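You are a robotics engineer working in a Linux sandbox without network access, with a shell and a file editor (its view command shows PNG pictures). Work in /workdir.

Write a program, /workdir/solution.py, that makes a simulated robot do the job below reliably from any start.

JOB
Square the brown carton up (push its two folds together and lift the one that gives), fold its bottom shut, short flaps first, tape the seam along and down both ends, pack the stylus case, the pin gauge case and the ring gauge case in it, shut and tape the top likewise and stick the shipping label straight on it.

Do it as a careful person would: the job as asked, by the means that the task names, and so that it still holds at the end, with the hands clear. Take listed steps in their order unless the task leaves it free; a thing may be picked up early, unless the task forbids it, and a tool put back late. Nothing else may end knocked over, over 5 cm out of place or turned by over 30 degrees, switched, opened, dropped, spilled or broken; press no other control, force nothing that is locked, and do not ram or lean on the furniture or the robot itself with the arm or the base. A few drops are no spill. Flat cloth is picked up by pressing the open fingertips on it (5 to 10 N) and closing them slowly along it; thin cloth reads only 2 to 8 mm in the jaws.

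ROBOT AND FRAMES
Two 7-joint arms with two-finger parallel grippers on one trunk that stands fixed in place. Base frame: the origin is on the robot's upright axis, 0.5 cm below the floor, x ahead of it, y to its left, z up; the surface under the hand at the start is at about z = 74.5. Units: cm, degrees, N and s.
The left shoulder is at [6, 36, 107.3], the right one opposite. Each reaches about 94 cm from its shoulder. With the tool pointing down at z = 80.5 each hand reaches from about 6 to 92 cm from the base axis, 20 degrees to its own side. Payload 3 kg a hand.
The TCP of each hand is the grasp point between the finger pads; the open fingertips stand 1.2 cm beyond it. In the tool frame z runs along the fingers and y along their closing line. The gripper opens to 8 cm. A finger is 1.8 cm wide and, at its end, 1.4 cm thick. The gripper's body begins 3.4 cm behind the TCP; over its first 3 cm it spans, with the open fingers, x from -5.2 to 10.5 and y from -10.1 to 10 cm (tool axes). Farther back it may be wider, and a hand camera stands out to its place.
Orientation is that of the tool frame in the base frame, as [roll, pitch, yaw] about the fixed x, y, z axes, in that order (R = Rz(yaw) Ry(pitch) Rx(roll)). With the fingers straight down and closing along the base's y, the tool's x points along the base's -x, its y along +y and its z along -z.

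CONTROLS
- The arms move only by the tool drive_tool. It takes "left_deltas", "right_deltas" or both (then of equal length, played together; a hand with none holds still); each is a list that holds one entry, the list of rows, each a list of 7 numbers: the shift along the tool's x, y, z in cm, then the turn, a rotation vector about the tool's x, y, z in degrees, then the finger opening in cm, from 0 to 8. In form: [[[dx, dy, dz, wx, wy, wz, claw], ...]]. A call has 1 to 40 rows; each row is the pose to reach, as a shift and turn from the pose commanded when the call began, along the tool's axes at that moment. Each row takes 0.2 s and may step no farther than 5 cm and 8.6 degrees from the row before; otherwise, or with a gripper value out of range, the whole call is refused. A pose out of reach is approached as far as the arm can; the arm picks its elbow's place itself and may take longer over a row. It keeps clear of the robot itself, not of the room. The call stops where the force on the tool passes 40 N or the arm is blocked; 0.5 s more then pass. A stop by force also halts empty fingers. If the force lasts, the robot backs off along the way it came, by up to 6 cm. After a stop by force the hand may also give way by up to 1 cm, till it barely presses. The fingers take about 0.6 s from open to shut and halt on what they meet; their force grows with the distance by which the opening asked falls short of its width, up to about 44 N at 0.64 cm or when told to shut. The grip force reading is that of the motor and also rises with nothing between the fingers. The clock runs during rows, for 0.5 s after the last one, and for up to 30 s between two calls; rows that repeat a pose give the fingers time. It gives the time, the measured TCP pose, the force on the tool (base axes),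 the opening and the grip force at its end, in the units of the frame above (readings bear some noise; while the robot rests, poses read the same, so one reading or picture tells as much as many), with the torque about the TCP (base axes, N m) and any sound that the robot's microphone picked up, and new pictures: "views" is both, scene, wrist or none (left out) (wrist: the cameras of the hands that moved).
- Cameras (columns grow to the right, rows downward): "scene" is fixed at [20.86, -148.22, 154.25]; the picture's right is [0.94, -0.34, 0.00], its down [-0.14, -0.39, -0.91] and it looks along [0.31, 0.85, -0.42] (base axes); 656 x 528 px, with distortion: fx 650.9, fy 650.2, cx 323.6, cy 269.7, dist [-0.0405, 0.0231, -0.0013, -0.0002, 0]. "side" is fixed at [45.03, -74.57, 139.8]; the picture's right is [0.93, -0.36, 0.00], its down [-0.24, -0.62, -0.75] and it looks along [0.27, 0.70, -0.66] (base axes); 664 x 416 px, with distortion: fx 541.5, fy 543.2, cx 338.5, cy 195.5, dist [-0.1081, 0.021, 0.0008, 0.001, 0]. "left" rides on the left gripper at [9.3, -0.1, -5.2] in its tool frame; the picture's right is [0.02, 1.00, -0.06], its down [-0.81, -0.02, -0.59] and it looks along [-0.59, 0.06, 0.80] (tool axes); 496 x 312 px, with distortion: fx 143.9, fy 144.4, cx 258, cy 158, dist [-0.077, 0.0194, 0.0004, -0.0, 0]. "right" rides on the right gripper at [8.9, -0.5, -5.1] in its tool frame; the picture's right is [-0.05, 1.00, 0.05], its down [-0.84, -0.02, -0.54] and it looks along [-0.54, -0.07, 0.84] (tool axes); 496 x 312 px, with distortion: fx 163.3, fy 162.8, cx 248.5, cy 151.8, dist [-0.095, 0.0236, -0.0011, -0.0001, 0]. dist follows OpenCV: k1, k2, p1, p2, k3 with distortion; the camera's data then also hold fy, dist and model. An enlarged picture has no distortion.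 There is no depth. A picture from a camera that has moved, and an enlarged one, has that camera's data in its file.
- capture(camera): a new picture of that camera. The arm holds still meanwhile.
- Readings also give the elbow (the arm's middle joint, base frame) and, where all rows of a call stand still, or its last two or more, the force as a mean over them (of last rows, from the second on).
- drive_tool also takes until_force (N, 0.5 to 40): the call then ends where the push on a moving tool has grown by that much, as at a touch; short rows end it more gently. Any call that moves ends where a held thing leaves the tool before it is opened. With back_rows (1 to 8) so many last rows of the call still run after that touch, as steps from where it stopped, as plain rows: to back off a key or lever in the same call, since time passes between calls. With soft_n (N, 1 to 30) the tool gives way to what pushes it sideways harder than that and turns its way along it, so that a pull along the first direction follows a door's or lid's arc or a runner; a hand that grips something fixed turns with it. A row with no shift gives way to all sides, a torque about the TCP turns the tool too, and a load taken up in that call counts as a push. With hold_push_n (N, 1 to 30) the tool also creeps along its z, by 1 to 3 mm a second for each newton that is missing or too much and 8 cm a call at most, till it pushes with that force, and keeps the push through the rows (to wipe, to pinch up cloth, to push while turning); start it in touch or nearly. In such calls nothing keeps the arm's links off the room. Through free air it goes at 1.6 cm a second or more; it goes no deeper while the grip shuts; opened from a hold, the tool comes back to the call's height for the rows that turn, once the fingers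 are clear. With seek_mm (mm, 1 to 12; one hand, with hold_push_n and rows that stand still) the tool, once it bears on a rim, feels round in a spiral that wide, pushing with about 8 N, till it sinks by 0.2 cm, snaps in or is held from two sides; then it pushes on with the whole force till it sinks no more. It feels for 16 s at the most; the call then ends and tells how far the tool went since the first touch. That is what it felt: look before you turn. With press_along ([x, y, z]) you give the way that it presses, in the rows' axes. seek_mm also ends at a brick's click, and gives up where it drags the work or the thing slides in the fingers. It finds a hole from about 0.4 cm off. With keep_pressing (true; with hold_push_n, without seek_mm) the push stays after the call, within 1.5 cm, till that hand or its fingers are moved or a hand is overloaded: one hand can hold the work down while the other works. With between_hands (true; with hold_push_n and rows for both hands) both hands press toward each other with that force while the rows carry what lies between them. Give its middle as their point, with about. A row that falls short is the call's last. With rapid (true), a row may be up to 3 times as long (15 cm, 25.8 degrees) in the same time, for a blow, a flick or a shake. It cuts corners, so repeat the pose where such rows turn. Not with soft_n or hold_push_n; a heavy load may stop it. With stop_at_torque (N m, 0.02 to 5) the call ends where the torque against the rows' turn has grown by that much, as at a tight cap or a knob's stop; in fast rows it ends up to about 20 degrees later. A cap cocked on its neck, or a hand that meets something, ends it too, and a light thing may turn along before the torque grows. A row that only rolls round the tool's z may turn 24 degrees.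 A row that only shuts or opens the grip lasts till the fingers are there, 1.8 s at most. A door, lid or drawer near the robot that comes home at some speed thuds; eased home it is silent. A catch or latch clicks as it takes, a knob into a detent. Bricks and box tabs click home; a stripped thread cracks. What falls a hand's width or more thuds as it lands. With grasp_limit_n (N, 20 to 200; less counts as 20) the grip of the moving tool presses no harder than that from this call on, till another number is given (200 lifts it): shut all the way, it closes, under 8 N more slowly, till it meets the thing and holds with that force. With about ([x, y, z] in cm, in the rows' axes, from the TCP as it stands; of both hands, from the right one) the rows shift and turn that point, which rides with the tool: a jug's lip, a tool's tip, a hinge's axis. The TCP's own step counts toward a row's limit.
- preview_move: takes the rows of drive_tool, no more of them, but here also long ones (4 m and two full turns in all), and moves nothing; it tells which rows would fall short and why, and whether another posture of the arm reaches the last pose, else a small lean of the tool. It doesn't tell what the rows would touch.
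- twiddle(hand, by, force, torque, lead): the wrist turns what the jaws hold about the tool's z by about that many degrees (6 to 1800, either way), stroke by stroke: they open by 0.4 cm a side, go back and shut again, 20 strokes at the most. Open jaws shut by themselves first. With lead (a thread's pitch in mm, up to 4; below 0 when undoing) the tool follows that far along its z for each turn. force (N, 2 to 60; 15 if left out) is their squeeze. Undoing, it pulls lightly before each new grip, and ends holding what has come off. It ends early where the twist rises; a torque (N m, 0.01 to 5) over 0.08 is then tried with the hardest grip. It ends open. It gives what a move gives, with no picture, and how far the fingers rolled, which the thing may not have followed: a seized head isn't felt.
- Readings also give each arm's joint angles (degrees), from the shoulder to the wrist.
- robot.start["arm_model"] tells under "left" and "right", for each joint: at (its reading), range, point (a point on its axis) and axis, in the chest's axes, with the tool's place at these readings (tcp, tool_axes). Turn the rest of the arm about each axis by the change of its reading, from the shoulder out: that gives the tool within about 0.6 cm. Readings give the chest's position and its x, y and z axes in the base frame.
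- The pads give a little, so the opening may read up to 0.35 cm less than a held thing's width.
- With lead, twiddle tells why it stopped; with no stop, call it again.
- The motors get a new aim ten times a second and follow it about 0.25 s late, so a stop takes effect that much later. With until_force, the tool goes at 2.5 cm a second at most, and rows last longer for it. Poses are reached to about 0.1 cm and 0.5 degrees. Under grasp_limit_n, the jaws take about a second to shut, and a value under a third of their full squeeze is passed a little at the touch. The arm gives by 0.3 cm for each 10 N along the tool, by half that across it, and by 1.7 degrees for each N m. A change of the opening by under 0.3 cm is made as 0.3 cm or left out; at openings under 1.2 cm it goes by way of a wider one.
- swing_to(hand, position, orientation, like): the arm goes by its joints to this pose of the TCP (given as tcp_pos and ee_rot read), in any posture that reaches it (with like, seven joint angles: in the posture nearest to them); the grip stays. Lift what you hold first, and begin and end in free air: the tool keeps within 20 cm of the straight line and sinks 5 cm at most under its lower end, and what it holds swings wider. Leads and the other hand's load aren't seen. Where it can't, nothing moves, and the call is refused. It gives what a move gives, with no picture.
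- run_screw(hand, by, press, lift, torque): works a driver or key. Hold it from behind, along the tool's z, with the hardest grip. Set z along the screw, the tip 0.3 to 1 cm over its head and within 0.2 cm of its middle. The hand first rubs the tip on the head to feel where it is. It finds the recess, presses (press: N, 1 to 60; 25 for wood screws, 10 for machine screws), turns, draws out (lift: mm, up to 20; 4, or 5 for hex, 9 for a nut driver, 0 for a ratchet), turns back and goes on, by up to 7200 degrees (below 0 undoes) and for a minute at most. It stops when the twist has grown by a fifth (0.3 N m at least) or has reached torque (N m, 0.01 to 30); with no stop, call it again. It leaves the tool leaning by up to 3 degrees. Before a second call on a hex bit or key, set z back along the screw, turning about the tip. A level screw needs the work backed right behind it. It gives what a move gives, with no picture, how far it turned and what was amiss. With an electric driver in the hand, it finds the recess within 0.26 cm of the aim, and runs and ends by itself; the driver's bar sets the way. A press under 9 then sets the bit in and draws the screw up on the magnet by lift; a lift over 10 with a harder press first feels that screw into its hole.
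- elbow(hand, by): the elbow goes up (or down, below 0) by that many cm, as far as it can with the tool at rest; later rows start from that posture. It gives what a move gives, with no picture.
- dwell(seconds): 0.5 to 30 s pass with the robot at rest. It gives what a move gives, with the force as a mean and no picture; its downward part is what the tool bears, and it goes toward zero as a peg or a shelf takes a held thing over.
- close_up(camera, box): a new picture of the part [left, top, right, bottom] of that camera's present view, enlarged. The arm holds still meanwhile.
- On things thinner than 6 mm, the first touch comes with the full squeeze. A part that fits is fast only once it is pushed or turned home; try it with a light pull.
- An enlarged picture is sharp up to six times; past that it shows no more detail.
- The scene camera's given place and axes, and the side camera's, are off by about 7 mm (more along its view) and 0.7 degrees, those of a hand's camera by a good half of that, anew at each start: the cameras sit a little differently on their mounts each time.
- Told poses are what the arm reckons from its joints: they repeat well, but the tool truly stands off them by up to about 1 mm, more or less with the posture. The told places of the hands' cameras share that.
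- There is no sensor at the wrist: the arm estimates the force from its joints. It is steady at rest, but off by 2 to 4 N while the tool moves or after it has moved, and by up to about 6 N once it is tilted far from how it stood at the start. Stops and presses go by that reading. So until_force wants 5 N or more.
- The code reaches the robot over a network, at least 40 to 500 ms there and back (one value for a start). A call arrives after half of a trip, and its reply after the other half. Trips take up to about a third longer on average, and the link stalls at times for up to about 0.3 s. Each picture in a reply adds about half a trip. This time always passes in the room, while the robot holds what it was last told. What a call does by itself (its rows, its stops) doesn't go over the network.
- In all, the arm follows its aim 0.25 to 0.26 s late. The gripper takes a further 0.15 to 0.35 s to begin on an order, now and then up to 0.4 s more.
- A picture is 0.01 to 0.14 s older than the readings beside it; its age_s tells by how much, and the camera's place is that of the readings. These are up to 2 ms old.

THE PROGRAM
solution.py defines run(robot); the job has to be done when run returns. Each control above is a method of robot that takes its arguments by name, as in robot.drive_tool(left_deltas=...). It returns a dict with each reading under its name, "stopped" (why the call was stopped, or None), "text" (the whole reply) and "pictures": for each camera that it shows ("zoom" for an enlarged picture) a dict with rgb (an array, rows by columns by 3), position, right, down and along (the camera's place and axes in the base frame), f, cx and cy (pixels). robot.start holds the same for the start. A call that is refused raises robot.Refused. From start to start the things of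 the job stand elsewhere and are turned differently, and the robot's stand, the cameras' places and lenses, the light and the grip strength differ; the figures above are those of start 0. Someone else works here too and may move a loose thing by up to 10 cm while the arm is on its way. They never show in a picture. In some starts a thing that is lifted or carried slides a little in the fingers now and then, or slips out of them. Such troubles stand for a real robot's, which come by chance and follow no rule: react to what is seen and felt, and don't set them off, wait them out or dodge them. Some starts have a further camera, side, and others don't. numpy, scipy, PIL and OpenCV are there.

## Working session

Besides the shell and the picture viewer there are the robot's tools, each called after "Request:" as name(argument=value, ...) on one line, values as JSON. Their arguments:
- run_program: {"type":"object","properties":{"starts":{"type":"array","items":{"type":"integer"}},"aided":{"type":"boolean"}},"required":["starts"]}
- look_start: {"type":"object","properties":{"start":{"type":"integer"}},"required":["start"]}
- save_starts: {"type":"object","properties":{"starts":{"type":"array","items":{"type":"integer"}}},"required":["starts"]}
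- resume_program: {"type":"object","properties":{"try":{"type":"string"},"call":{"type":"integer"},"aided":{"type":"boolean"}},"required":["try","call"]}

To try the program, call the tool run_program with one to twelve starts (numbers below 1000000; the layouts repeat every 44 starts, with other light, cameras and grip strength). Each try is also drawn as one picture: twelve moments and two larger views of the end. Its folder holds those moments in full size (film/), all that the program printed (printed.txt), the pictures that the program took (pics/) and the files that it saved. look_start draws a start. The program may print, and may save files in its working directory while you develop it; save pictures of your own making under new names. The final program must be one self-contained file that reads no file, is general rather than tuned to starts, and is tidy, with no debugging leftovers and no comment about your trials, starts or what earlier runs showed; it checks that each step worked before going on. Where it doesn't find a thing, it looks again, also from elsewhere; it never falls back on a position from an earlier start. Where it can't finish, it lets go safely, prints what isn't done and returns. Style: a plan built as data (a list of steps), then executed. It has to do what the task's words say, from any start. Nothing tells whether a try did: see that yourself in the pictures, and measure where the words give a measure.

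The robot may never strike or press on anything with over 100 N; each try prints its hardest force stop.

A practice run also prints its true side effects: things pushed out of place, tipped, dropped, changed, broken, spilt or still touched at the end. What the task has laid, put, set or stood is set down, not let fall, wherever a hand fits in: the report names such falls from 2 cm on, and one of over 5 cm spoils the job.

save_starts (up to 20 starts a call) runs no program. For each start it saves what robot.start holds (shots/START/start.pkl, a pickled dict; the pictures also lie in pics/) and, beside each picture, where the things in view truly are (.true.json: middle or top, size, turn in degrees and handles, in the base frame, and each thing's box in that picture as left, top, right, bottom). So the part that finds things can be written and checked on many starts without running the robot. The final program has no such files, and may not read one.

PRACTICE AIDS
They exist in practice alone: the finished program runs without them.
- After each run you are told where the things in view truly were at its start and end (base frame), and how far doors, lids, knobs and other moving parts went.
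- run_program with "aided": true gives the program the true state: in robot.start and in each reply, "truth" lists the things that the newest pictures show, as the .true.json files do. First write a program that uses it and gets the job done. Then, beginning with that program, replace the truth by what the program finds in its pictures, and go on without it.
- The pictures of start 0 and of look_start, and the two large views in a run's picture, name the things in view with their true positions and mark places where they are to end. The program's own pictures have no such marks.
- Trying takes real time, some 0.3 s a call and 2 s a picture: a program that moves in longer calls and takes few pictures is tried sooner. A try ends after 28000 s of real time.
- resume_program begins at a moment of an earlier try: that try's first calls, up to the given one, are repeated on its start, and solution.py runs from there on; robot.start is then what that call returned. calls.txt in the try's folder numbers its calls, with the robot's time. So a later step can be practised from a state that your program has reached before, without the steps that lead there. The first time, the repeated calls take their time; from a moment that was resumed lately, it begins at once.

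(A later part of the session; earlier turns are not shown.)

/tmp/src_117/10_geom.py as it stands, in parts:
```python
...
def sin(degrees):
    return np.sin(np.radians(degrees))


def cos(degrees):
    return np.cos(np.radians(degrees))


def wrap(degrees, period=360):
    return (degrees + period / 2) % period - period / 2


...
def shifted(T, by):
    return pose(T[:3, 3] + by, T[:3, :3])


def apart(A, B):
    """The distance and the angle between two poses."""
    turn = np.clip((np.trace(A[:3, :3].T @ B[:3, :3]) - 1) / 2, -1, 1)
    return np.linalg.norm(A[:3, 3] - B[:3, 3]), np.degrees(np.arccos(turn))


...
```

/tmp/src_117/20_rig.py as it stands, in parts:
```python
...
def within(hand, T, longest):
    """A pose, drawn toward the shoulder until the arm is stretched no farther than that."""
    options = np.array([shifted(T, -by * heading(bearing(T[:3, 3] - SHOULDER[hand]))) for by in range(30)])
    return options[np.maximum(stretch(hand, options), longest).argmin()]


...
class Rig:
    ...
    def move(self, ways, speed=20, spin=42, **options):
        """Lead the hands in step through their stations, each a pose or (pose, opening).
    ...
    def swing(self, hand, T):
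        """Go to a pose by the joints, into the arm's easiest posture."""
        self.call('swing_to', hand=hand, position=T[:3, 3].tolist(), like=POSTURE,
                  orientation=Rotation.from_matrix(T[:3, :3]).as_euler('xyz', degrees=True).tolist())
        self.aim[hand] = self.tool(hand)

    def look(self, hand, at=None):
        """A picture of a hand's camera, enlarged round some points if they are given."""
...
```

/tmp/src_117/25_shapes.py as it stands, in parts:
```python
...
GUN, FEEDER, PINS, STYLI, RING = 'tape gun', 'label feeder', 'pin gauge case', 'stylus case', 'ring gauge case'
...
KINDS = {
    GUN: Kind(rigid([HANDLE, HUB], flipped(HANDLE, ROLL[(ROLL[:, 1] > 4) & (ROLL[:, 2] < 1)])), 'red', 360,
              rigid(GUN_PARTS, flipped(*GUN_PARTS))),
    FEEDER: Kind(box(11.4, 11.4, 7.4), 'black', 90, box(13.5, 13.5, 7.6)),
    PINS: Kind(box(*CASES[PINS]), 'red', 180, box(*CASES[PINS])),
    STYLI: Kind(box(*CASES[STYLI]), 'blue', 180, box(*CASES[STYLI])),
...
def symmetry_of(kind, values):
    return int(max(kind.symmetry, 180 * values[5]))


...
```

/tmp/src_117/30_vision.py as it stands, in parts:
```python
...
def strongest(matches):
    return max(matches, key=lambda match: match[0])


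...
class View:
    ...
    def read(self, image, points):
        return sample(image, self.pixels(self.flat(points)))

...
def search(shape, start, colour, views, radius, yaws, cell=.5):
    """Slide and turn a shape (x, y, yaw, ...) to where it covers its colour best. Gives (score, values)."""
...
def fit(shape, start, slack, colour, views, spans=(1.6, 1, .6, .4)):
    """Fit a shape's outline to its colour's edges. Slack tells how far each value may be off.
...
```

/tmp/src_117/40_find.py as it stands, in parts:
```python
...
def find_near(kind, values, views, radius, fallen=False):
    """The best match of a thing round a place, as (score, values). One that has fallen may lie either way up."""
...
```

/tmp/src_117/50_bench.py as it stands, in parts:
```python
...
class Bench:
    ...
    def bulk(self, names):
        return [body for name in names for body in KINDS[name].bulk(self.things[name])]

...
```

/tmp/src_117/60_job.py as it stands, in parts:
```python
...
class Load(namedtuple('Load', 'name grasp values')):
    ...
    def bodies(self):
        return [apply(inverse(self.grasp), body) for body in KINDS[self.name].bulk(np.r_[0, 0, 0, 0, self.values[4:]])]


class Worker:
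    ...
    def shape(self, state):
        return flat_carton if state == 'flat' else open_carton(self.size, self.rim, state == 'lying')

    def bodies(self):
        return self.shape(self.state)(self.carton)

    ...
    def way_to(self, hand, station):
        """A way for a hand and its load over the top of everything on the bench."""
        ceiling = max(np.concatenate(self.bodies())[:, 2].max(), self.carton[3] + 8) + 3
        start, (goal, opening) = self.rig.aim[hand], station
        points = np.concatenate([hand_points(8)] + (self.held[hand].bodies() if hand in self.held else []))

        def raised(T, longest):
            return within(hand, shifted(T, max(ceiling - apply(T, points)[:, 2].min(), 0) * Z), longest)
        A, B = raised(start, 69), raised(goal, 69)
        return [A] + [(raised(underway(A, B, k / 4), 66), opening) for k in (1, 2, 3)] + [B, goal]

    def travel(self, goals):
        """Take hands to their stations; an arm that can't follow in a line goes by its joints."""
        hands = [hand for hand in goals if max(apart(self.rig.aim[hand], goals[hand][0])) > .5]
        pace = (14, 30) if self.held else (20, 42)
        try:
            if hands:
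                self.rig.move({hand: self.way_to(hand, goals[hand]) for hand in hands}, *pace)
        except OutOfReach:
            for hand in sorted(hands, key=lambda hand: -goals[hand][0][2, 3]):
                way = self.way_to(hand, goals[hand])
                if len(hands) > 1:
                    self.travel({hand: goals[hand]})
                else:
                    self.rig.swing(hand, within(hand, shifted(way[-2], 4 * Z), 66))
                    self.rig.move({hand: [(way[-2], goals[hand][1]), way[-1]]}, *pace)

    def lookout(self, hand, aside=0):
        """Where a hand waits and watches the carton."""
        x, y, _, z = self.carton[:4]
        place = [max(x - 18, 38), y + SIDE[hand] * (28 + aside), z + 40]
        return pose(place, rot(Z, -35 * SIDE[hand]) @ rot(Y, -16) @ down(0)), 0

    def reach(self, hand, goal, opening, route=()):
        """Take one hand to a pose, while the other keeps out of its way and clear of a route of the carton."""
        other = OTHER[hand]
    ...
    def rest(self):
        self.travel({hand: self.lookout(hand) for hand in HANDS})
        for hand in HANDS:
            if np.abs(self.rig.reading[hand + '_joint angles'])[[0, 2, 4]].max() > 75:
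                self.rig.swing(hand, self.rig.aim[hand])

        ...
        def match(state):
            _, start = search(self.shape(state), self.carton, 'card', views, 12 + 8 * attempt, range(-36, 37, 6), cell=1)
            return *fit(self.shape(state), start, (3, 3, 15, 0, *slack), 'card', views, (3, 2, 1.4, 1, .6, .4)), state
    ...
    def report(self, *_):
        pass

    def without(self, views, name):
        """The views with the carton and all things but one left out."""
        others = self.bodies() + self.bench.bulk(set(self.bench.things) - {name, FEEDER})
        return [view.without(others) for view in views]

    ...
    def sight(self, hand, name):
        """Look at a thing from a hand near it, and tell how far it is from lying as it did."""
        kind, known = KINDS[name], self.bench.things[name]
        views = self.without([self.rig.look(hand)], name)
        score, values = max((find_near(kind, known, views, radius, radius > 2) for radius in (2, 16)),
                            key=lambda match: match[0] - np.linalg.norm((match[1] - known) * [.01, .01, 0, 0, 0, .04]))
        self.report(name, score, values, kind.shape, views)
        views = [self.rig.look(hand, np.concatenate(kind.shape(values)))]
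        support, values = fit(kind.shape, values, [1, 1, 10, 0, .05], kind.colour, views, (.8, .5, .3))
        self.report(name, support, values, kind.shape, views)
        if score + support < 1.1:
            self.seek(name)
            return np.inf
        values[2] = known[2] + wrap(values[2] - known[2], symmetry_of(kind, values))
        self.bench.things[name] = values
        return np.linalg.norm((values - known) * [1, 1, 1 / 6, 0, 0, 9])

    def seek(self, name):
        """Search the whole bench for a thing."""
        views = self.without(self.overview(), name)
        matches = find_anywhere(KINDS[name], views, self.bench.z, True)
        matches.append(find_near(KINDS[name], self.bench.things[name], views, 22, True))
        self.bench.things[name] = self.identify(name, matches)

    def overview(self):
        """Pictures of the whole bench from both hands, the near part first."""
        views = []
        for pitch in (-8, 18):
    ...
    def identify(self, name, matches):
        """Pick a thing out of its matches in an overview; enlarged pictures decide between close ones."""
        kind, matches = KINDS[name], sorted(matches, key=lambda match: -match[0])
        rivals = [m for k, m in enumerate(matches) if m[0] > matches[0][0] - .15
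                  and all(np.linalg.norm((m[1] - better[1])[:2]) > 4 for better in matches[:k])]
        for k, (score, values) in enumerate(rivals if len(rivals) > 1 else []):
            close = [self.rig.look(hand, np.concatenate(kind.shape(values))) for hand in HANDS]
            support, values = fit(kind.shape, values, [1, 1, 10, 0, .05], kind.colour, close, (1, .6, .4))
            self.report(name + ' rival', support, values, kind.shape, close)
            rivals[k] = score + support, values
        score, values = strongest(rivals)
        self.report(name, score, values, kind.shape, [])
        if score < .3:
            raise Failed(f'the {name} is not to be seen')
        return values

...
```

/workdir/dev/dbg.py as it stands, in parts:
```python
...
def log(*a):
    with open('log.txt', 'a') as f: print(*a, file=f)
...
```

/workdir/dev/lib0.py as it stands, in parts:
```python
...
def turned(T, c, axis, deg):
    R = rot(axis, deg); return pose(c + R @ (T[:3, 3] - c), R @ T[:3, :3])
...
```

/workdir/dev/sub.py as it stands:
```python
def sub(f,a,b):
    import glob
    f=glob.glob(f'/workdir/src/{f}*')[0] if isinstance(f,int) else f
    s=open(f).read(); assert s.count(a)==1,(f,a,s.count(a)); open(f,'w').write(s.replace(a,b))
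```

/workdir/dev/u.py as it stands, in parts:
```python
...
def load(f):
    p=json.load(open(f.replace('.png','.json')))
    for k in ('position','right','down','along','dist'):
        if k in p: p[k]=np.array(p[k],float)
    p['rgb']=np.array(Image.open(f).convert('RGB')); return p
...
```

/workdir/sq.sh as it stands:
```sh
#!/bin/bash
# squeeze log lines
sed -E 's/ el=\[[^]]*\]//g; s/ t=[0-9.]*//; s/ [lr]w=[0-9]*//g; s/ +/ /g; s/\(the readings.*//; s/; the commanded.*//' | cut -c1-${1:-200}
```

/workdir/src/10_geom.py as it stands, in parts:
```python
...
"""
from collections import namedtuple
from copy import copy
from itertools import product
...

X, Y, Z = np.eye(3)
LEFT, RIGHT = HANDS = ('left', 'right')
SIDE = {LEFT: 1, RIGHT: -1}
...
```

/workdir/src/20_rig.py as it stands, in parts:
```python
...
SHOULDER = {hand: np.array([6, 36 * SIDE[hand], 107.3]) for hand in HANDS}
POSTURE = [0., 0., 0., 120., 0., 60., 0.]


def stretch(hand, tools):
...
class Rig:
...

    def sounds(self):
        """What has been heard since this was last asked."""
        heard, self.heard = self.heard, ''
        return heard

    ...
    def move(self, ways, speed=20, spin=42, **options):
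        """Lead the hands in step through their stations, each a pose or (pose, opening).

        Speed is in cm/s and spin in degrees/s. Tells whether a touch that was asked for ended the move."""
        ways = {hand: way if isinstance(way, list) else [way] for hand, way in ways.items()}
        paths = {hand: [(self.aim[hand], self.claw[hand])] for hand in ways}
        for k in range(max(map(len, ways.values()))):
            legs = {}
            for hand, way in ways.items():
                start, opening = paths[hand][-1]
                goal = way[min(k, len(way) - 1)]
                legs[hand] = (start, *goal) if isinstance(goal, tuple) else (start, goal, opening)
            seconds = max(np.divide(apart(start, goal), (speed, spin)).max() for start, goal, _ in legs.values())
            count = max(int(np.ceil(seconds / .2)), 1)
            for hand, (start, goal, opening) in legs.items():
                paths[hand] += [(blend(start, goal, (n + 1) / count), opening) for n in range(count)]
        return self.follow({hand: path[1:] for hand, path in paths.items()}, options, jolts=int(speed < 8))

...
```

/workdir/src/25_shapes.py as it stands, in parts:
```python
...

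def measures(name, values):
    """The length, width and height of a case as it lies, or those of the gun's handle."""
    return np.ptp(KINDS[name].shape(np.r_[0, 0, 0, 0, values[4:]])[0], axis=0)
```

```bash
cd /workdir && for s in 10 12; do echo "## $s"; grep -n -E '^==|^!!|swing|q=\[ ?-?1[0-9][0-9]' runs/117_start$s/log.txt | ./sq.sh 150 | grep -B1 -E '!!|swing|q=' | grep -v '^--' | sed -E 's/ (bs|bl|ts|tl|bf|bb|tf|tb|br|tr|lw|rw|fw|sw)=[-0-9]+//g' | head -34; done
```

```text
## 10
31:== 2 clear room for the work (call 44)
60:!! Jolt('stopped in row 4 (right hand): the force on the tool passed its limit at 40 N 
65:== 2 clear room for the work (call 79)
70:!! Jolt('stopped in row 4 (right hand): the force on the tool passed its limit at 40 N 
340:== 16 fold the long top flaps (call 355)
364:#379 l:[58.6 -8.9 85.8] e=1.50 F=[ 2 -0 6] g=8.0 q=[ 164 -61 -119 116 22 -7 90] left hand out of reach, approached as far as the arm can: row 14 (
365:!! OutOfReach('a pose is out of reach') ['fold_longs:1735', 'move:211', 'follow:219', 'drive:2025']
366:#381 l:[58.6 -8.9 85.8] e=0.01 F=[ 2 -0 6] g=8.0 q=[ 164 -62 -119 116 22 -7 90] r:[ 40.6 -36.8 113.5] e=0.21 F=[-0 -2 1] g=3.0 
369:#384 swing left [ 22. -42. 2. 152. 6. 54. -14.]
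472:== 22 take the hands clear (call 485)
474:#487 swing left [ 21. -42. 2. 152. 6. 55. -15.]
## 12
65:== 3 square the carton up (call 71)
93:#99 swing right [ -0. -44. -8. 152. 5. 59. -44.]
188:== 8 put the tape gun back (call 196)
194:#202 swing left [ 7. -47. -0. 155. 8. 58. -32.]
196:== 9 turn the carton over (call 204)
205:#213 swing right [ 11. -46. 2. 155. 9. 57. -26.]
274:== 14 raise the top flaps (call 280)
278:#285 l:[42.3 14.6 83 ] e=0.06 F=[-0 -1 -1] g=5.1 q=[ 163 -17 -133 162 16 -15 -38] r:[ 69.6 -15.4 82.9] e=0.02 F=[-0 -0 1] g=5.0 
279:#286 l:[44.4 12.4 86.4] e=7.33 F=[ 1 0 -2] g=5.1 q=[ 163 -33 -120 126 128 -33 -149] r:[ 67.3 -12.8 86.7] e=6.95 F=[ 2 -2 -1] g=5.0 left hand out o
280:!! OutOfReach('a pose is out of reach') ['gather_top:1875', 'bend_top:1840', 'move:211', 'follow:219']
281:#289 l:[44.5 12.4 86.4] e=0.06 F=[ 0 -0 -3] g=5.1 q=[ 163 -33 -120 126 128 -33 -149] r:[ 67.3 -12.8 86.7] e=0.01 F=[ 1 -1 -1] g=5.0 
282:#290 l:[43.9 13 91.2] e=0.21 F=[ 0 1 -2] g=5.1 q=[ 163 -22 -125 124 152 -33 -171] r:[ 67.7 -13.3 91.7] e=0.06 F=[-0 0 -1] g=5.0 
283:#291 l:[43.9 13 91.2] e=26.88 F=[ 2 0 -2] g=5.1 q=[ 163 -22 -125 124 152 -33 -171] r:[ 67.6 -13.3 94.8] e=37.90 F=[ 1 0 -1] g=5.0 left hand out of
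284:#292 l:[43.7 13.1 92.4] e=25.90 F=[ 2 -1 -0] g=0.0 q=[ 164 -20 -126 124 157 -33 -176] left hand out of reach, approached as far as the arm can: ro
285:#293 swing left [ 9. -52. 2. 152. 9. 66. -27.]
```

```bash
cd /workdir && awk '/^== 17 /{on=1} on' runs/117_start9/log.txt | ./sq.sh 165 | sed -E 's/ (bs|bl|ts|tl|bf|bb|tf|tb|br|tr|lw|rw|fw|sw)=[-0-9]+//g; s/ e=0\.[0-9]+//g' | head -110
```

```text
== 17 tape the top (call 339)
#340 r:[ 75 -49 91.1] F=[-1 -0 -0] g=8.0 
 tape gun 0.76 70.75 -48.47 351.53 73.55 1.01 0.00 
 tape gun 0.80 70.86 -48.54 351.72 73.55 1.02 0.00 
#343 r:[ 75.3 -49 80.1] F=[-1 -2 1] g=5.9 
#344 r:[ 75.8 -49.2 76.1] F=[ 1 -0 1] g=5.9 
#345 r:[ 75.8 -49.1 76.1] F=[0 0 0] g=2.2 
#346 r:[ 75.8 -49.2 76.1] F=[ 0 -0 0] g=2.2 
#347 r:[ 75.5 -49.1 82.1] F=[-1 1 -5] g=2.2 
#348 r:[ 67.6 -49.1 90.1] F=[-2 -0 -0] g=1.2 heard: thud | stopped in row 6 (right hand): the held thing left the tool
!! Failed('stopped in row 6 (right hand): the held thing left the tool
#351 l:[ 41.8 18.6 113.7] F=[-1 -1 0] g=3.0 r:[ 67.6 -49.1 90.1] F=[-1 -0 -1] g=0.0 
#352 l:[ 41.2 19 118.6] F=[-1 -1 -1] g=3.0 r:[ 67.2 -49.1 95.1] F=[-1 -0 -1] g=0.0 
#353 r:[ 75.6 -49.2 79 ] F=[ 0 -1 -1] g=0.0 l:[ 41.8 18.8 113.6] F=[-2 0 -1] g=0.0 
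#354 r:[ 75.6 -49.1 76.6] F=[-1 0 -1] g=0.0 TOUCH
#355 r:[ 75.6 -49.1 76.6] F=[-1 0 -0] g=3.0 
#356 r:[ 74.8 -49 82.6] F=[0 0 0] g=3.0 
#357 r:[ 41.6 -37.3 113.4] F=[-0 -1 0] g=0.0 
 carton 0.83 59.75 -9.13 11.89 73.55 89.99 85.00 30.23 
== 17 tape the top (call 359)
#360 r:[ 75 -49.1 91.2] F=[-1 -1 0] g=8.0 
 tape gun 0.52 63.41 -56.78 362.83 73.55 0.99 1.00 
 tape gun 0.64 63.58 -56.79 362.47 73.55 0.98 1.00 
#363 r:[ 59.2 -57 95.4] F=[-0 0 1] g=8.0 
 tape gun 0.65 62.50 -57.27 365.89 73.55 0.94 1.00 
 tape gun 0.77 62.78 -57.19 365.62 73.55 0.94 1.00 
#366 r:[ 58.5 -57.6 76.4] F=[-1 -0 0] g=6.0 
#367 r:[ 58.5 -57.6 76.4] F=[-1 -0 -0] g=2.2 
#368 r:[ 58.5 -57.6 76.4] F=[-1 -0 -0] g=2.2 
#369 r:[ 58.3 -57.7 107.4] F=[-1 -1 -4] g=2.2 
#370 r:[ 72.4 -48.6 121.3] F=[-2 -0 -4] g=2.2 
#371 r:[ 78 -49.2 105.5] F=[ 1 -0 -5] g=2.2 
#372 r:[ 78.1 -49.1 103.2] e=2.68 F=[-1 0 -2] g=2.2 TOUCH
#373 r:[ 54.2 -45 91.6] e=16.10 F=[-0 -2 4] g=4.8 stopped in row 26 (right hand): the force on the tool passed its limit at 56 N 
!! Jolt('stopped in row 26 (right hand): the force on the tool passed its limit at 56 N 
#375 l:[ 41.7 18.8 113.7] F=[-0 0 -1] g=3.0 r:[ 54.2 -45 91.7] F=[-2 -0 8] g=4.6 
#376 l:[ 41.1 19.2 118.5] F=[ 0 0 -0] g=3.0 r:[ 54.1 -44.9 96.4] F=[-1 -0 3] g=3.2 
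#377 r:[ 64.2 -47.2 103.6] e=24.24 F=[-2 1 -4] g=2.2 q=[ 79 -41 -90 137 -163 39 -50] l:[ 41.7 18.8 114.2] F=[-2 1 -2] g=0.0 right hand out of reach, approache
#378 l:[ 41.8 18.8 113.5] F=[-2 0 -0] g=0.0 
#379 r:[ 64.4 -47.2 103.4] e=24.07 F=[-2 1 -3] g=2.2 q=[ 79 -59 -91 139 -164 44 -66] right hand out of reach, approached as far as the arm can: row 2 (row 2: joint 5
== 17 tape the top (call 380)
#381 r:[ 56.4 -47.3 111.3] F=[-1 1 -5] g=2.2 
#382 r:[ 60.4 -32.8 116.4] e=4.21 F=[-2 -0 1] g=0.0 heard: thud | stopped in row 25 (right hand): the held thing left the tool
!! Failed('stopped in row 25 (right hand): the held thing left the tool
#384 l:[ 41.8 18.8 113.5] F=[-0 0 -2] g=3.0 r:[ 60.4 -32.8 116.3] F=[-1 -1 1] g=3.0 
#385 l:[ 41 19.3 118.5] F=[-1 1 -0] g=3.0 r:[ 62 -31.4 120.4] F=[-3 1 0] g=3.0 q=[ 164 -44 -119 51 -54 144 -10] 
#386 l:[ 41.7 18.8 113.5] F=[-1 -0 -0] g=0.0 r:[ 41.8 -37.1 113.5] F=[-1 -2 -1] g=0.0 
 carton 0.85 59.77 -9.15 12.24 73.55 90.15 85.00 29.34 
== 17 tape the top (call 388)
#389 r:[ 63.6 -31.6 95.5] F=[-0 -1 -1] g=8.0 
 tape gun 0.84 75.17 -49.39 105.92 73.55 1.00 0.00 
 tape gun 0.92 75.31 -49.38 106.22 73.55 1.01 0.00 
#392 r:[ 74 -45.2 91.1] F=[ 0 -2 0] g=8.0 
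 tape gun 0.81 75.13 -49.36 -254.48 73.55 1.00 0.00 
 tape gun 0.87 75.14 -49.33 -254.41 73.55 1.01 0.00 
#395 r:[ 73.9 -45.1 80.1] F=[-1 -2 -0] g=6.0 
#396 r:[ 73.8 -44.6 76.2] F=[ 1 -2 -0] g=6.0 
#397 r:[ 73.8 -44.6 76.2] F=[ 0 -2 -0] g=2.2 
#398 r:[ 73.8 -44.6 76.2] F=[ 0 -2 0] g=2.2 
#399 r:[ 73.9 -44.9 82.2] F=[-1 -1 -4] g=2.2 
#400 r:[ 65.8 -44.9 90.1] F=[-1 -2 -6] g=2.2 
#401 r:[ 63.4 -30.6 110.6] e=10.50 F=[-0 -5 1] g=0.0 heard: thud | stopped in row 22 (right hand): the held thing left the tool
!! Failed('stopped in row 22 (right hand): the held thing left the tool
#403 l:[ 41.7 18.8 113.5] F=[-1 -1 -0] g=3.0 r:[ 63.4 -30.6 110.6] F=[-0 -6 1] g=3.0 
#404 l:[ 41 19.4 118.4] F=[-2 0 -0] g=3.0 r:[ 65.3 -32 114.5] F=[ 1 -5 2] g=3.0 
#405 l:[ 41.8 18.8 113.5] F=[-1 0 1] g=0.0 r:[ 41.8 -37.1 113.5] F=[ 0 -0 -1] g=0.0 
 carton 0.80 59.12 -7.12 9.33 73.55 90.11 85.00 29.16 
 tape gun moved 0.49 62.88 -41.23 63.01 73.55 1.02 0.00 
== end (call 407)
```

```bash
cd /workdir && awk '/^== 9 /{on=1} /^!!/{if(on){print;exit}} on' runs/117_start3/log.txt | ./sq.sh 230 | sed -E 's/ e=0\.[0-9]+//g'; python3 - <<'E'
import re,glob,numpy as np
for d in sorted(glob.glob('/workdir/runs/117_start*')):
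    L=open(d+'/log.txt').read().split('== 9 ')[1].split('\n==')[0].split('\n'); out=[]
    for m in L:
        g=re.findall(r'[lr]:\[([^\]]+)\] e=\S+ F=\[([^\]]+)\] g=(\S+)',m)
        if len(g)==2:
            (p,f,a),(q,h,b)=[(np.array(x.split(),float),np.array(y.split(),float),z) for x,y,z in g]
            u=(p-q)/np.linalg.norm(p-q); out.append(f"{(f-h)@u/2:.0f}({np.linalg.norm(p-q):.1f},{a},{b})")
    print(d[23:],' '.join(out[:8]))
E
```

```text
== 9 turn the carton over (call 198)
#199 l:[71.3 3.9 84.2] F=[ 1 3 -0] g=3.0 r:[ 50.4 -20.7 84 ] F=[-0 -0 0] g=3.0 
#200 l:[69.3 0.8 84.2] F=[ 4 4 -1] g=3.0 r:[ 52.4 -17.6 84.1] F=[-3 -2 2] g=3.0 q=[ 119 -66 -114 153 6 -28 -87] 
#201 l:[69.4 0.8 84.3] F=[ 6 6 -1] g=3.0 r:[ 52.4 -17.5 84.1] F=[-6 -4 1] g=3.0 q=[ 119 -66 -114 153 6 -28 -87] 
#202 l:[69.5 0.9 84.3] F=[10 9 1] g=3.0 r:[ 52.4 -17.6 84 ] F=[-8 -6 2] g=2.3 q=[ 119 -66 -114 153 6 -27 -87] 
#203 l:[61.6 4 93.3] F=[ 2 12 -2] g=3.0 r:[ 61.1 -20.8 93.3] F=[ -1 -10 0] g=3.1 
#204 l:[61.5 4 93 ] e=2.51 F=[ 0 2 -2] g=3.0 r:[ 61.1 -20.9 93.1] e=2.51 F=[ 1 -1 1] g=3.0 stopped in row 7 (left hand): the held thing left the tool
!! Failed('stopped in row 7 (left hand): the held thing left the tool
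1 0(31.4,3.0,3.0) 6(24.4,3.0,3.1) 11(24.2,3.1,3.1) 6(24.0,3.1,3.1) 8(24.1,3.1,3.1) 6(24.0,3.1,3.1) 7(24.1,3.1,3.1) 0(31.3,6.0,6.0)
10 1(30.3,3.0,3.0) 10(23.5,3.0,3.0) 7(23.3,3.1,3.0) 6(23.3,3.0,3.1) 5(23.4,3.0,3.1) 7(23.3,3.0,3.1) 1(30.3,6.0,6.0) 0(55.8,0.0,0.0)
11 -1(30.8,3.0,3.0) 6(23.9,3.0,3.1) 6(23.6,3.0,3.0) 5(23.7,3.1,3.1) 6(23.7,3.1,3.1) -0(30.7,6.0,6.0) 0(55.8,0.0,0.0)
12 -1(33.1,3.0,3.0) 5(26.0,3.0,3.0) 6(25.8,3.0,3.0) 3(25.9,3.1,3.0) 3(25.8,3.1,3.0) 3(25.9,3.1,3.1) -0(32.8,6.0,6.0) -0(56.0,0.0,0.0)
3 1(32.3,3.0,3.0) 5(25.0,3.0,3.0) 8(25.0,3.0,3.0) 12(25.2,3.0,2.3) 11(24.8,3.0,3.1) 1(24.9,3.0,3.0) 2(24.8,3.0,3.0) -1(30.5,3.0,3.0)
4 -0(32.5,3.0,3.0) 4(25.4,3.0,3.0) 7(25.3,3.0,3.0) 9(25.2,3.0,3.1) 9(25.3,3.0,3.0) 8(25.2,3.0,3.0) 7(25.3,3.0,3.0) 2(32.6,6.0,6.0)
5 1(31.8,3.0,3.0) 5(24.6,3.0,3.0) 8(24.5,3.1,3.1) 8(24.4,3.1,3.1) 8(24.4,3.1,3.1) 10(24.3,3.1,3.1) 9(24.3,3.1,3.1) 1(31.4,6.0,6.0)
6 2(30.4,3.0,3.0) 4(23.2,3.0,3.0) 8(23.1,3.0,3.0) 8(22.9,3.0,3.0) 9(23.0,3.0,3.0) 8(23.0,3.1,3.0) 2(30.2,6.0,6.0) 0(56.0,0.0,0.0)
8 1(31.1,3.0,3.0) 8(24.0,3.0,3.0) 4(23.7,3.0,3.0) 4(23.9,3.0,3.0) 3(23.9,3.0,3.0) -1(31.1,6.0,5.9) 1(56.0,0.0,0.0)
9 2(34.2,3.0,3.0) 5(26.8,3.0,3.0) 7(26.8,3.0,3.0) 10(26.7,3.1,3.1) 14(26.5,3.1,3.1) 11(26.5,3.1,3.1) 11(26.5,3.1,3.1) 11(26.5,3.1,3.1)
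```

```bash
cd /workdir && python3 - <<'E'
exec(open('dev/sub.py').read())
sub(10,"from collections import namedtuple\n","import warnings\nfrom collections import namedtuple\nfrom contextlib import suppress\n")
sub(10,"X, Y, Z = np.eye(3)\n","warnings.filterwarnings('ignore', 'Gimbal lock')\n\nX, Y, Z = np.eye(3)\n")
# rig
sub(20,"POSTURE = [0., 0., 0., 120., 0., 60., 0.]\n","POSTURE = [0., 0., 0., 120., 0., 60., 0.]\nSINKING = 11  # cm/s at most, so that a hand never comes down hard on anything\n")
sub(20,"seconds = max(np.divide(apart(start, goal), (speed, spin)).max() for start, goal, _ in legs.values())",
"seconds = max(np.divide((*apart(start, goal), start[2, 3] - goal[2, 3]), (speed, spin, SINKING)).max()\n                          for start, goal, _ in legs.values())")
sub(20,"    def sounds(self):","""    def winding(self, hand):
        \"\"\"How far the shoulder, the upper arm and the forearm are turned.\"\"\"
        return np.abs(self.reading[hand + '_joint angles'])[[0, 2, 4]]

    def sounds(self):""")
# travel
s=open('src/60_job.py').read()
a=s.index("    def travel(self, goals):"); b=s.index("    def lookout(")
s=s[:a]+'''    def travel(self, goals):
        """Take hands to their stations. An arm that can't follow in a line, or gets wound up, goes by its joints."""
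        rig, pace = self.rig, (14, 30) if self.held else (20, 42)
        ways = {hand: self.way_to(hand, goal) for hand, goal in goals.items() if max(apart(rig.aim[hand], goal[0])) > .5}

        def unwind(hand):
            rig.swing(hand, within(hand, shifted(ways[hand][-2], 4 * Z), 66))
        try:
            if ways:
                rig.move(ways, *pace)
            hands = [hand for hand in ways if rig.winding(hand)[0] > 125]
            for hand in hands:
                rig.move({hand: ways[hand][-2]}, *pace)
                with suppress(Failed):
                    unwind(hand)
        except OutOfReach:
            hands = sorted(ways, key=lambda hand: -goals[hand][0][2, 3])
            for hand in hands:
                self.travel({hand: goals[hand]}) if len(hands) > 1 else unwind(hand)
        for hand in hands:
            if max(apart(rig.aim[hand], goals[hand][0])) > .5:
                rig.move({hand: [(ways[hand][-2], goals[hand][1]), ways[hand][-1]]}, *pace)

'''+s[b:]
open('src/60_job.py','w').write(s)
sub(60,"if np.abs(self.rig.reading[hand + '_joint angles'])[[0, 2, 4]].max() > 75:","if self.rig.winding(hand).max() > 75:")
sub(60,"self.carton[3] + 8) + 3\n","self.carton[3] + 8) + 3 + 2.5 * (hand in self.held)\n")
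sub(60,"others = self.bodies() + self.bench.bulk(set(self.bench.things) - {name, FEEDER})\n",
"things = self.bench.things\n        others = self.bodies() + self.bench.bulk(set(things) - {name, FEEDER}) + KINDS[FEEDER].shape(things[FEEDER])\n")
s=open('src/60_job.py').read()
a=s.index("        views = self.without([self.rig.look(hand)], name)"); b=s.index("            self.seek(name)\n            return np.inf")
s=s[:a]+'''        view, = self.without([self.rig.look(hand)], name)
        matches = [find_near(kind, known, [view], 2), find_near(kind, known, [view.without(self.bench.leaflet)], 16, True)]
        if change(name, matches[0][1], matches[1][1]) < 1:
            matches.pop()
        score, values = max((self.examine(name, match, [hand]) for match in matches),
                            key=lambda match: match[0] - min(change(name, known, match[1]) / 40, .3))
        if score < 1.1:
'''+s[b:]
a=s.index("        values[2] = known[2] + wrap(values[2] - known[2], symmetry_of(kind, values))"); b=s.index("    def seek(")
s=s[:a]+'''        values[2] = known[2] + wrap(values[2] - known[2], symmetry_of(kind, values))
        self.bench.things[name] = values
        return change(name, known, values)

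    def examine(self, name, match, hands):
        """Refine a match in enlarged pictures, and add to its score how well it fits there."""
        kind, (score, values) = KINDS[name], match
        self.report(name, score, values, kind.shape, [])
        views = [self.rig.look(hand, np.concatenate(kind.shape(values))) for hand in hands]
        support, values = fit(kind.shape, values, [1, 1, 10, 0, .05], kind.colour, views, (.8, .5, .3))
        self.report(name, support, values, kind.shape, views)
        return score + support, values

'''+s[b:]
a=s.index("        kind, matches = KINDS[name], sorted(matches"); b=s.index("        if score < .3:")
s=s[:a]+'''        matches = sorted(matches, key=lambda match: -match[0])
        rivals = [m for k, m in enumerate(matches) if m[0] > matches[0][0] - .15
                  and all(np.linalg.norm((m[1] - better[1])[:2]) > 4 for better in matches[:k])]
        score, values = strongest(self.examine(name, match, HANDS) for match in rivals) if rivals[1:] else rivals[0]
        self.report(name + ' found', score, values, None, [])
'''+s[b:]
open('src/60_job.py','w').write(s)
sub(25,"def measures(name, values):",'''def change(name, before, after):
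    """How far a thing is from lying as it did."""
    x, y, yaw, _, _, over = after - before
    return np.linalg.norm([x, y, wrap(yaw, symmetry_of(KINDS[name], after)) / 6, 4 * over])


def measures(name, values):''')
E
grep -n "rival" -r runs/117_start*/log.txt | cut -c1-120 | head -20
```

```text
runs/117_start1/log.txt:19:   label feeder rival 0.69 78.51 40.87 42.98 74.02 1.01 0.00 
runs/117_start1/log.txt:20:   label feeder rival 0.41 70.56 -74.00 75.36 74.02 1.02 0.00 
runs/117_start1/log.txt:23:   stylus case rival 0.91 56.38 24.27 126.56 74.02 1.01 0.00 
runs/117_start1/log.txt:24:   stylus case rival 0.45 69.18 -70.37 4.69 74.02 1.02 0.00 
runs/117_start10/log.txt:19:   label feeder rival 0.72 84.83 10.88 66.42 73.49 0.98 0.00 
runs/117_start10/log.txt:20:   label feeder rival 0.48 30.50 -93.29 67.35 73.49 1.00 0.00 
runs/117_start10/log.txt:23:   stylus case rival 0.48 31.47 -89.42 151.87 73.49 1.03 0.00 
runs/117_start10/log.txt:24:   stylus case rival 0.69 90.23 -12.86 -5.90 73.49 0.99 0.00 
runs/117_start10/log.txt:25:   stylus case rival 0.25 25.50 -100.18 97.31 73.49 1.06 0.00 
runs/117_start10/log.txt:27:   ring gauge case rival 1.00 67.20 -3.24 67.40 73.49 1.00 0.00 
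runs/117_start10/log.txt:28:   ring gauge case rival 0.41 84.32 -29.16 84.70 73.49 1.03 0.00 
runs/117_start10/log.txt:29:   ring gauge case rival 0.32 80.82 -50.50 70.75 73.49 1.04 0.00 
runs/117_start11/log.txt:19:   label feeder rival 0.47 57.45 -91.70 -4.22 74.04 0.98 0.00 
runs/117_start11/log.txt:20:   label feeder rival 0.82 82.01 21.53 23.16 74.04 1.01 0.00 
runs/117_start11/log.txt:23:   stylus case rival 0.83 42.92 11.70 164.03 74.04 0.98 0.00 
runs/117_start11/log.txt:24:   stylus case rival 0.55 57.23 -87.65 -7.03 74.04 1.02 0.00 
runs/117_start12/log.txt:19:   label feeder rival 0.86 86.63 8.06 87.99 73.00 0.99 0.00 
runs/117_start12/log.txt:20:   label feeder rival 0.00 11.67 -41.17 0.09 73.00 1.00 0.00 
runs/117_start3/log.txt:21:   stylus case rival 0.45 76.07 -76.74 2.73 74.25 0.99 0.00 
runs/117_start3/log.txt:22:   stylus case rival 0.35 75.72 77.71 86.09 74.25 0.98 0.00 
```

```bash
cd /workdir && python3 - <<'E'
exec(open('dev/sub.py').read())
sub(60,"[1, 1, 10, 0, .05], kind.colour, views, (.8, .5, .3))","[1, 1, 10, 0, .05], kind.colour, views, (1, .6, .4, .3))")
E
cat > dev/surv.py <<'E'
import sys,glob,json,pickle,re,numpy as np
for d in sorted(glob.glob(f'/workdir/runs/{sys.argv[1]}*')):
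    s=int(re.search(r'start(\d+)',d)[1])%44
    try: st=pickle.load(open(d+'/state_2.pkl','rb'))[0]
    except Exception as e: print(d,'no state'); continue
    T={}
    for f in glob.glob(f'/workdir/shots/{s}/**/*.true.json',recursive=True):
        j=json.load(open(f)); T.update({t['name']:t for t in (j if isinstance(j,list) else j['things'])})
    out=[]
    for n,v in st['bench']['things'].items():
        t=[t for k,t in T.items() if n in k or (n=='label feeder' and 'feeder' in k)]
        if not t: out.append(n[:3]+':?'); continue
        c=np.array(t[0].get('centre',t[0].get('top')))[:2]; e=np.linalg.norm(c-v[:2])
        if n=='tape gun': e=min(e,np.linalg.norm(c-v[:2]-9*np.array([np.cos(np.radians(v[2])),np.sin(np.radians(v[2]))])))
        out.append(f'{n[:3]}:{e:.1f}'+(f'{c}' if e>3 else ''))
    print(d[14:],*out)
E
python3 dev/surv.py 117; sed -n 17,32p runs/117_start3/log.txt | cut -c1-110
```

```text
117_start1 tap:2.4 lab:0.8 pin:0.2 sty:0.5 rin:0.2
117_start10 tap:1.6 lab:0.5 pin:0.2 sty:0.3 rin:0.2
117_start11 tap:? lab:0.5 pin:0.7 sty:0.2 rin:0.2
117_start12 tap:0.7 lab:0.4 pin:0.7 sty:0.8 rin:0.2
117_start3 tap:? lab:? pin:0.9 sty:0.1 rin:0.3
117_start4 tap:? lab:0.4 pin:0.4 sty:0.2 rin:0.1
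117_start5 tap:1.0 lab:? pin:0.2 sty:0.2 rin:0.4
117_start6 tap:? lab:? pin:0.2 sty:0.1 rin:0.3
117_start8 tap:? lab:? pin:0.8 sty:0.0 rin:0.3
117_start9 tap:? lab:1.0 pin:0.7 sty:0.3 rin:0.3
#26 t=38.2 l:[ 38 20 119] e=0.04 F=[-1 0 -1] g=0.0 r:[ 38 -28 119] e=0.06 F=[ 1 1 -0] g=0.0  
   tape gun 0.62 71.00 -40.55 58.25 74.25 0.98 0.00 
   label feeder 0.56 84.29 31.87 42.22 74.25 0.98 0.00 
   pin gauge case 0.43 51.54 19.07 104.65 74.25 0.90 0.00 
   stylus case rival 0.45 76.07 -76.74 2.73 74.25 0.99 0.00 
   stylus case rival 0.35 75.72 77.71 86.09 74.25 0.98 0.00 
   stylus case rival 0.93 60.11 24.64 62.50 74.25 0.94 0.00 
   stylus case 1.21 60.11 24.64 62.50 74.25 0.94 0.00 
   ring gauge case 0.54 83.69 13.54 43.33 74.25 0.96 0.00 
== 2 clear room for the work (call 34)
#35 t=50.3 r:[51.8 17.5 85.3] e=0.22 F=[ 0 -1 1] g=8.0 l:[ 37.9 49.5 114.2] e=0.16 F=[-0 0 -0] g=0.0  
   pin gauge case 0.65 52.39 19.84 112.30 74.25 0.92 0.00 
   pin gauge case 1.00 52.34 19.73 111.68 74.25 0.93 0.00 
#38 t=55.5 l:[50.6 22.3 85.6] e=0.13 F=[ 0 1 -2] g=8.0 r:[ 37.9 -30 114.2] e=0.09 F=[ 1 0 -0] g=0.0  
   pin gauge case 0.66 52.31 19.79 111.96 74.25 0.92 0.00 
   pin gauge case 1.00 52.42 19.56 111.72 74.25 0.94 0.00 
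```

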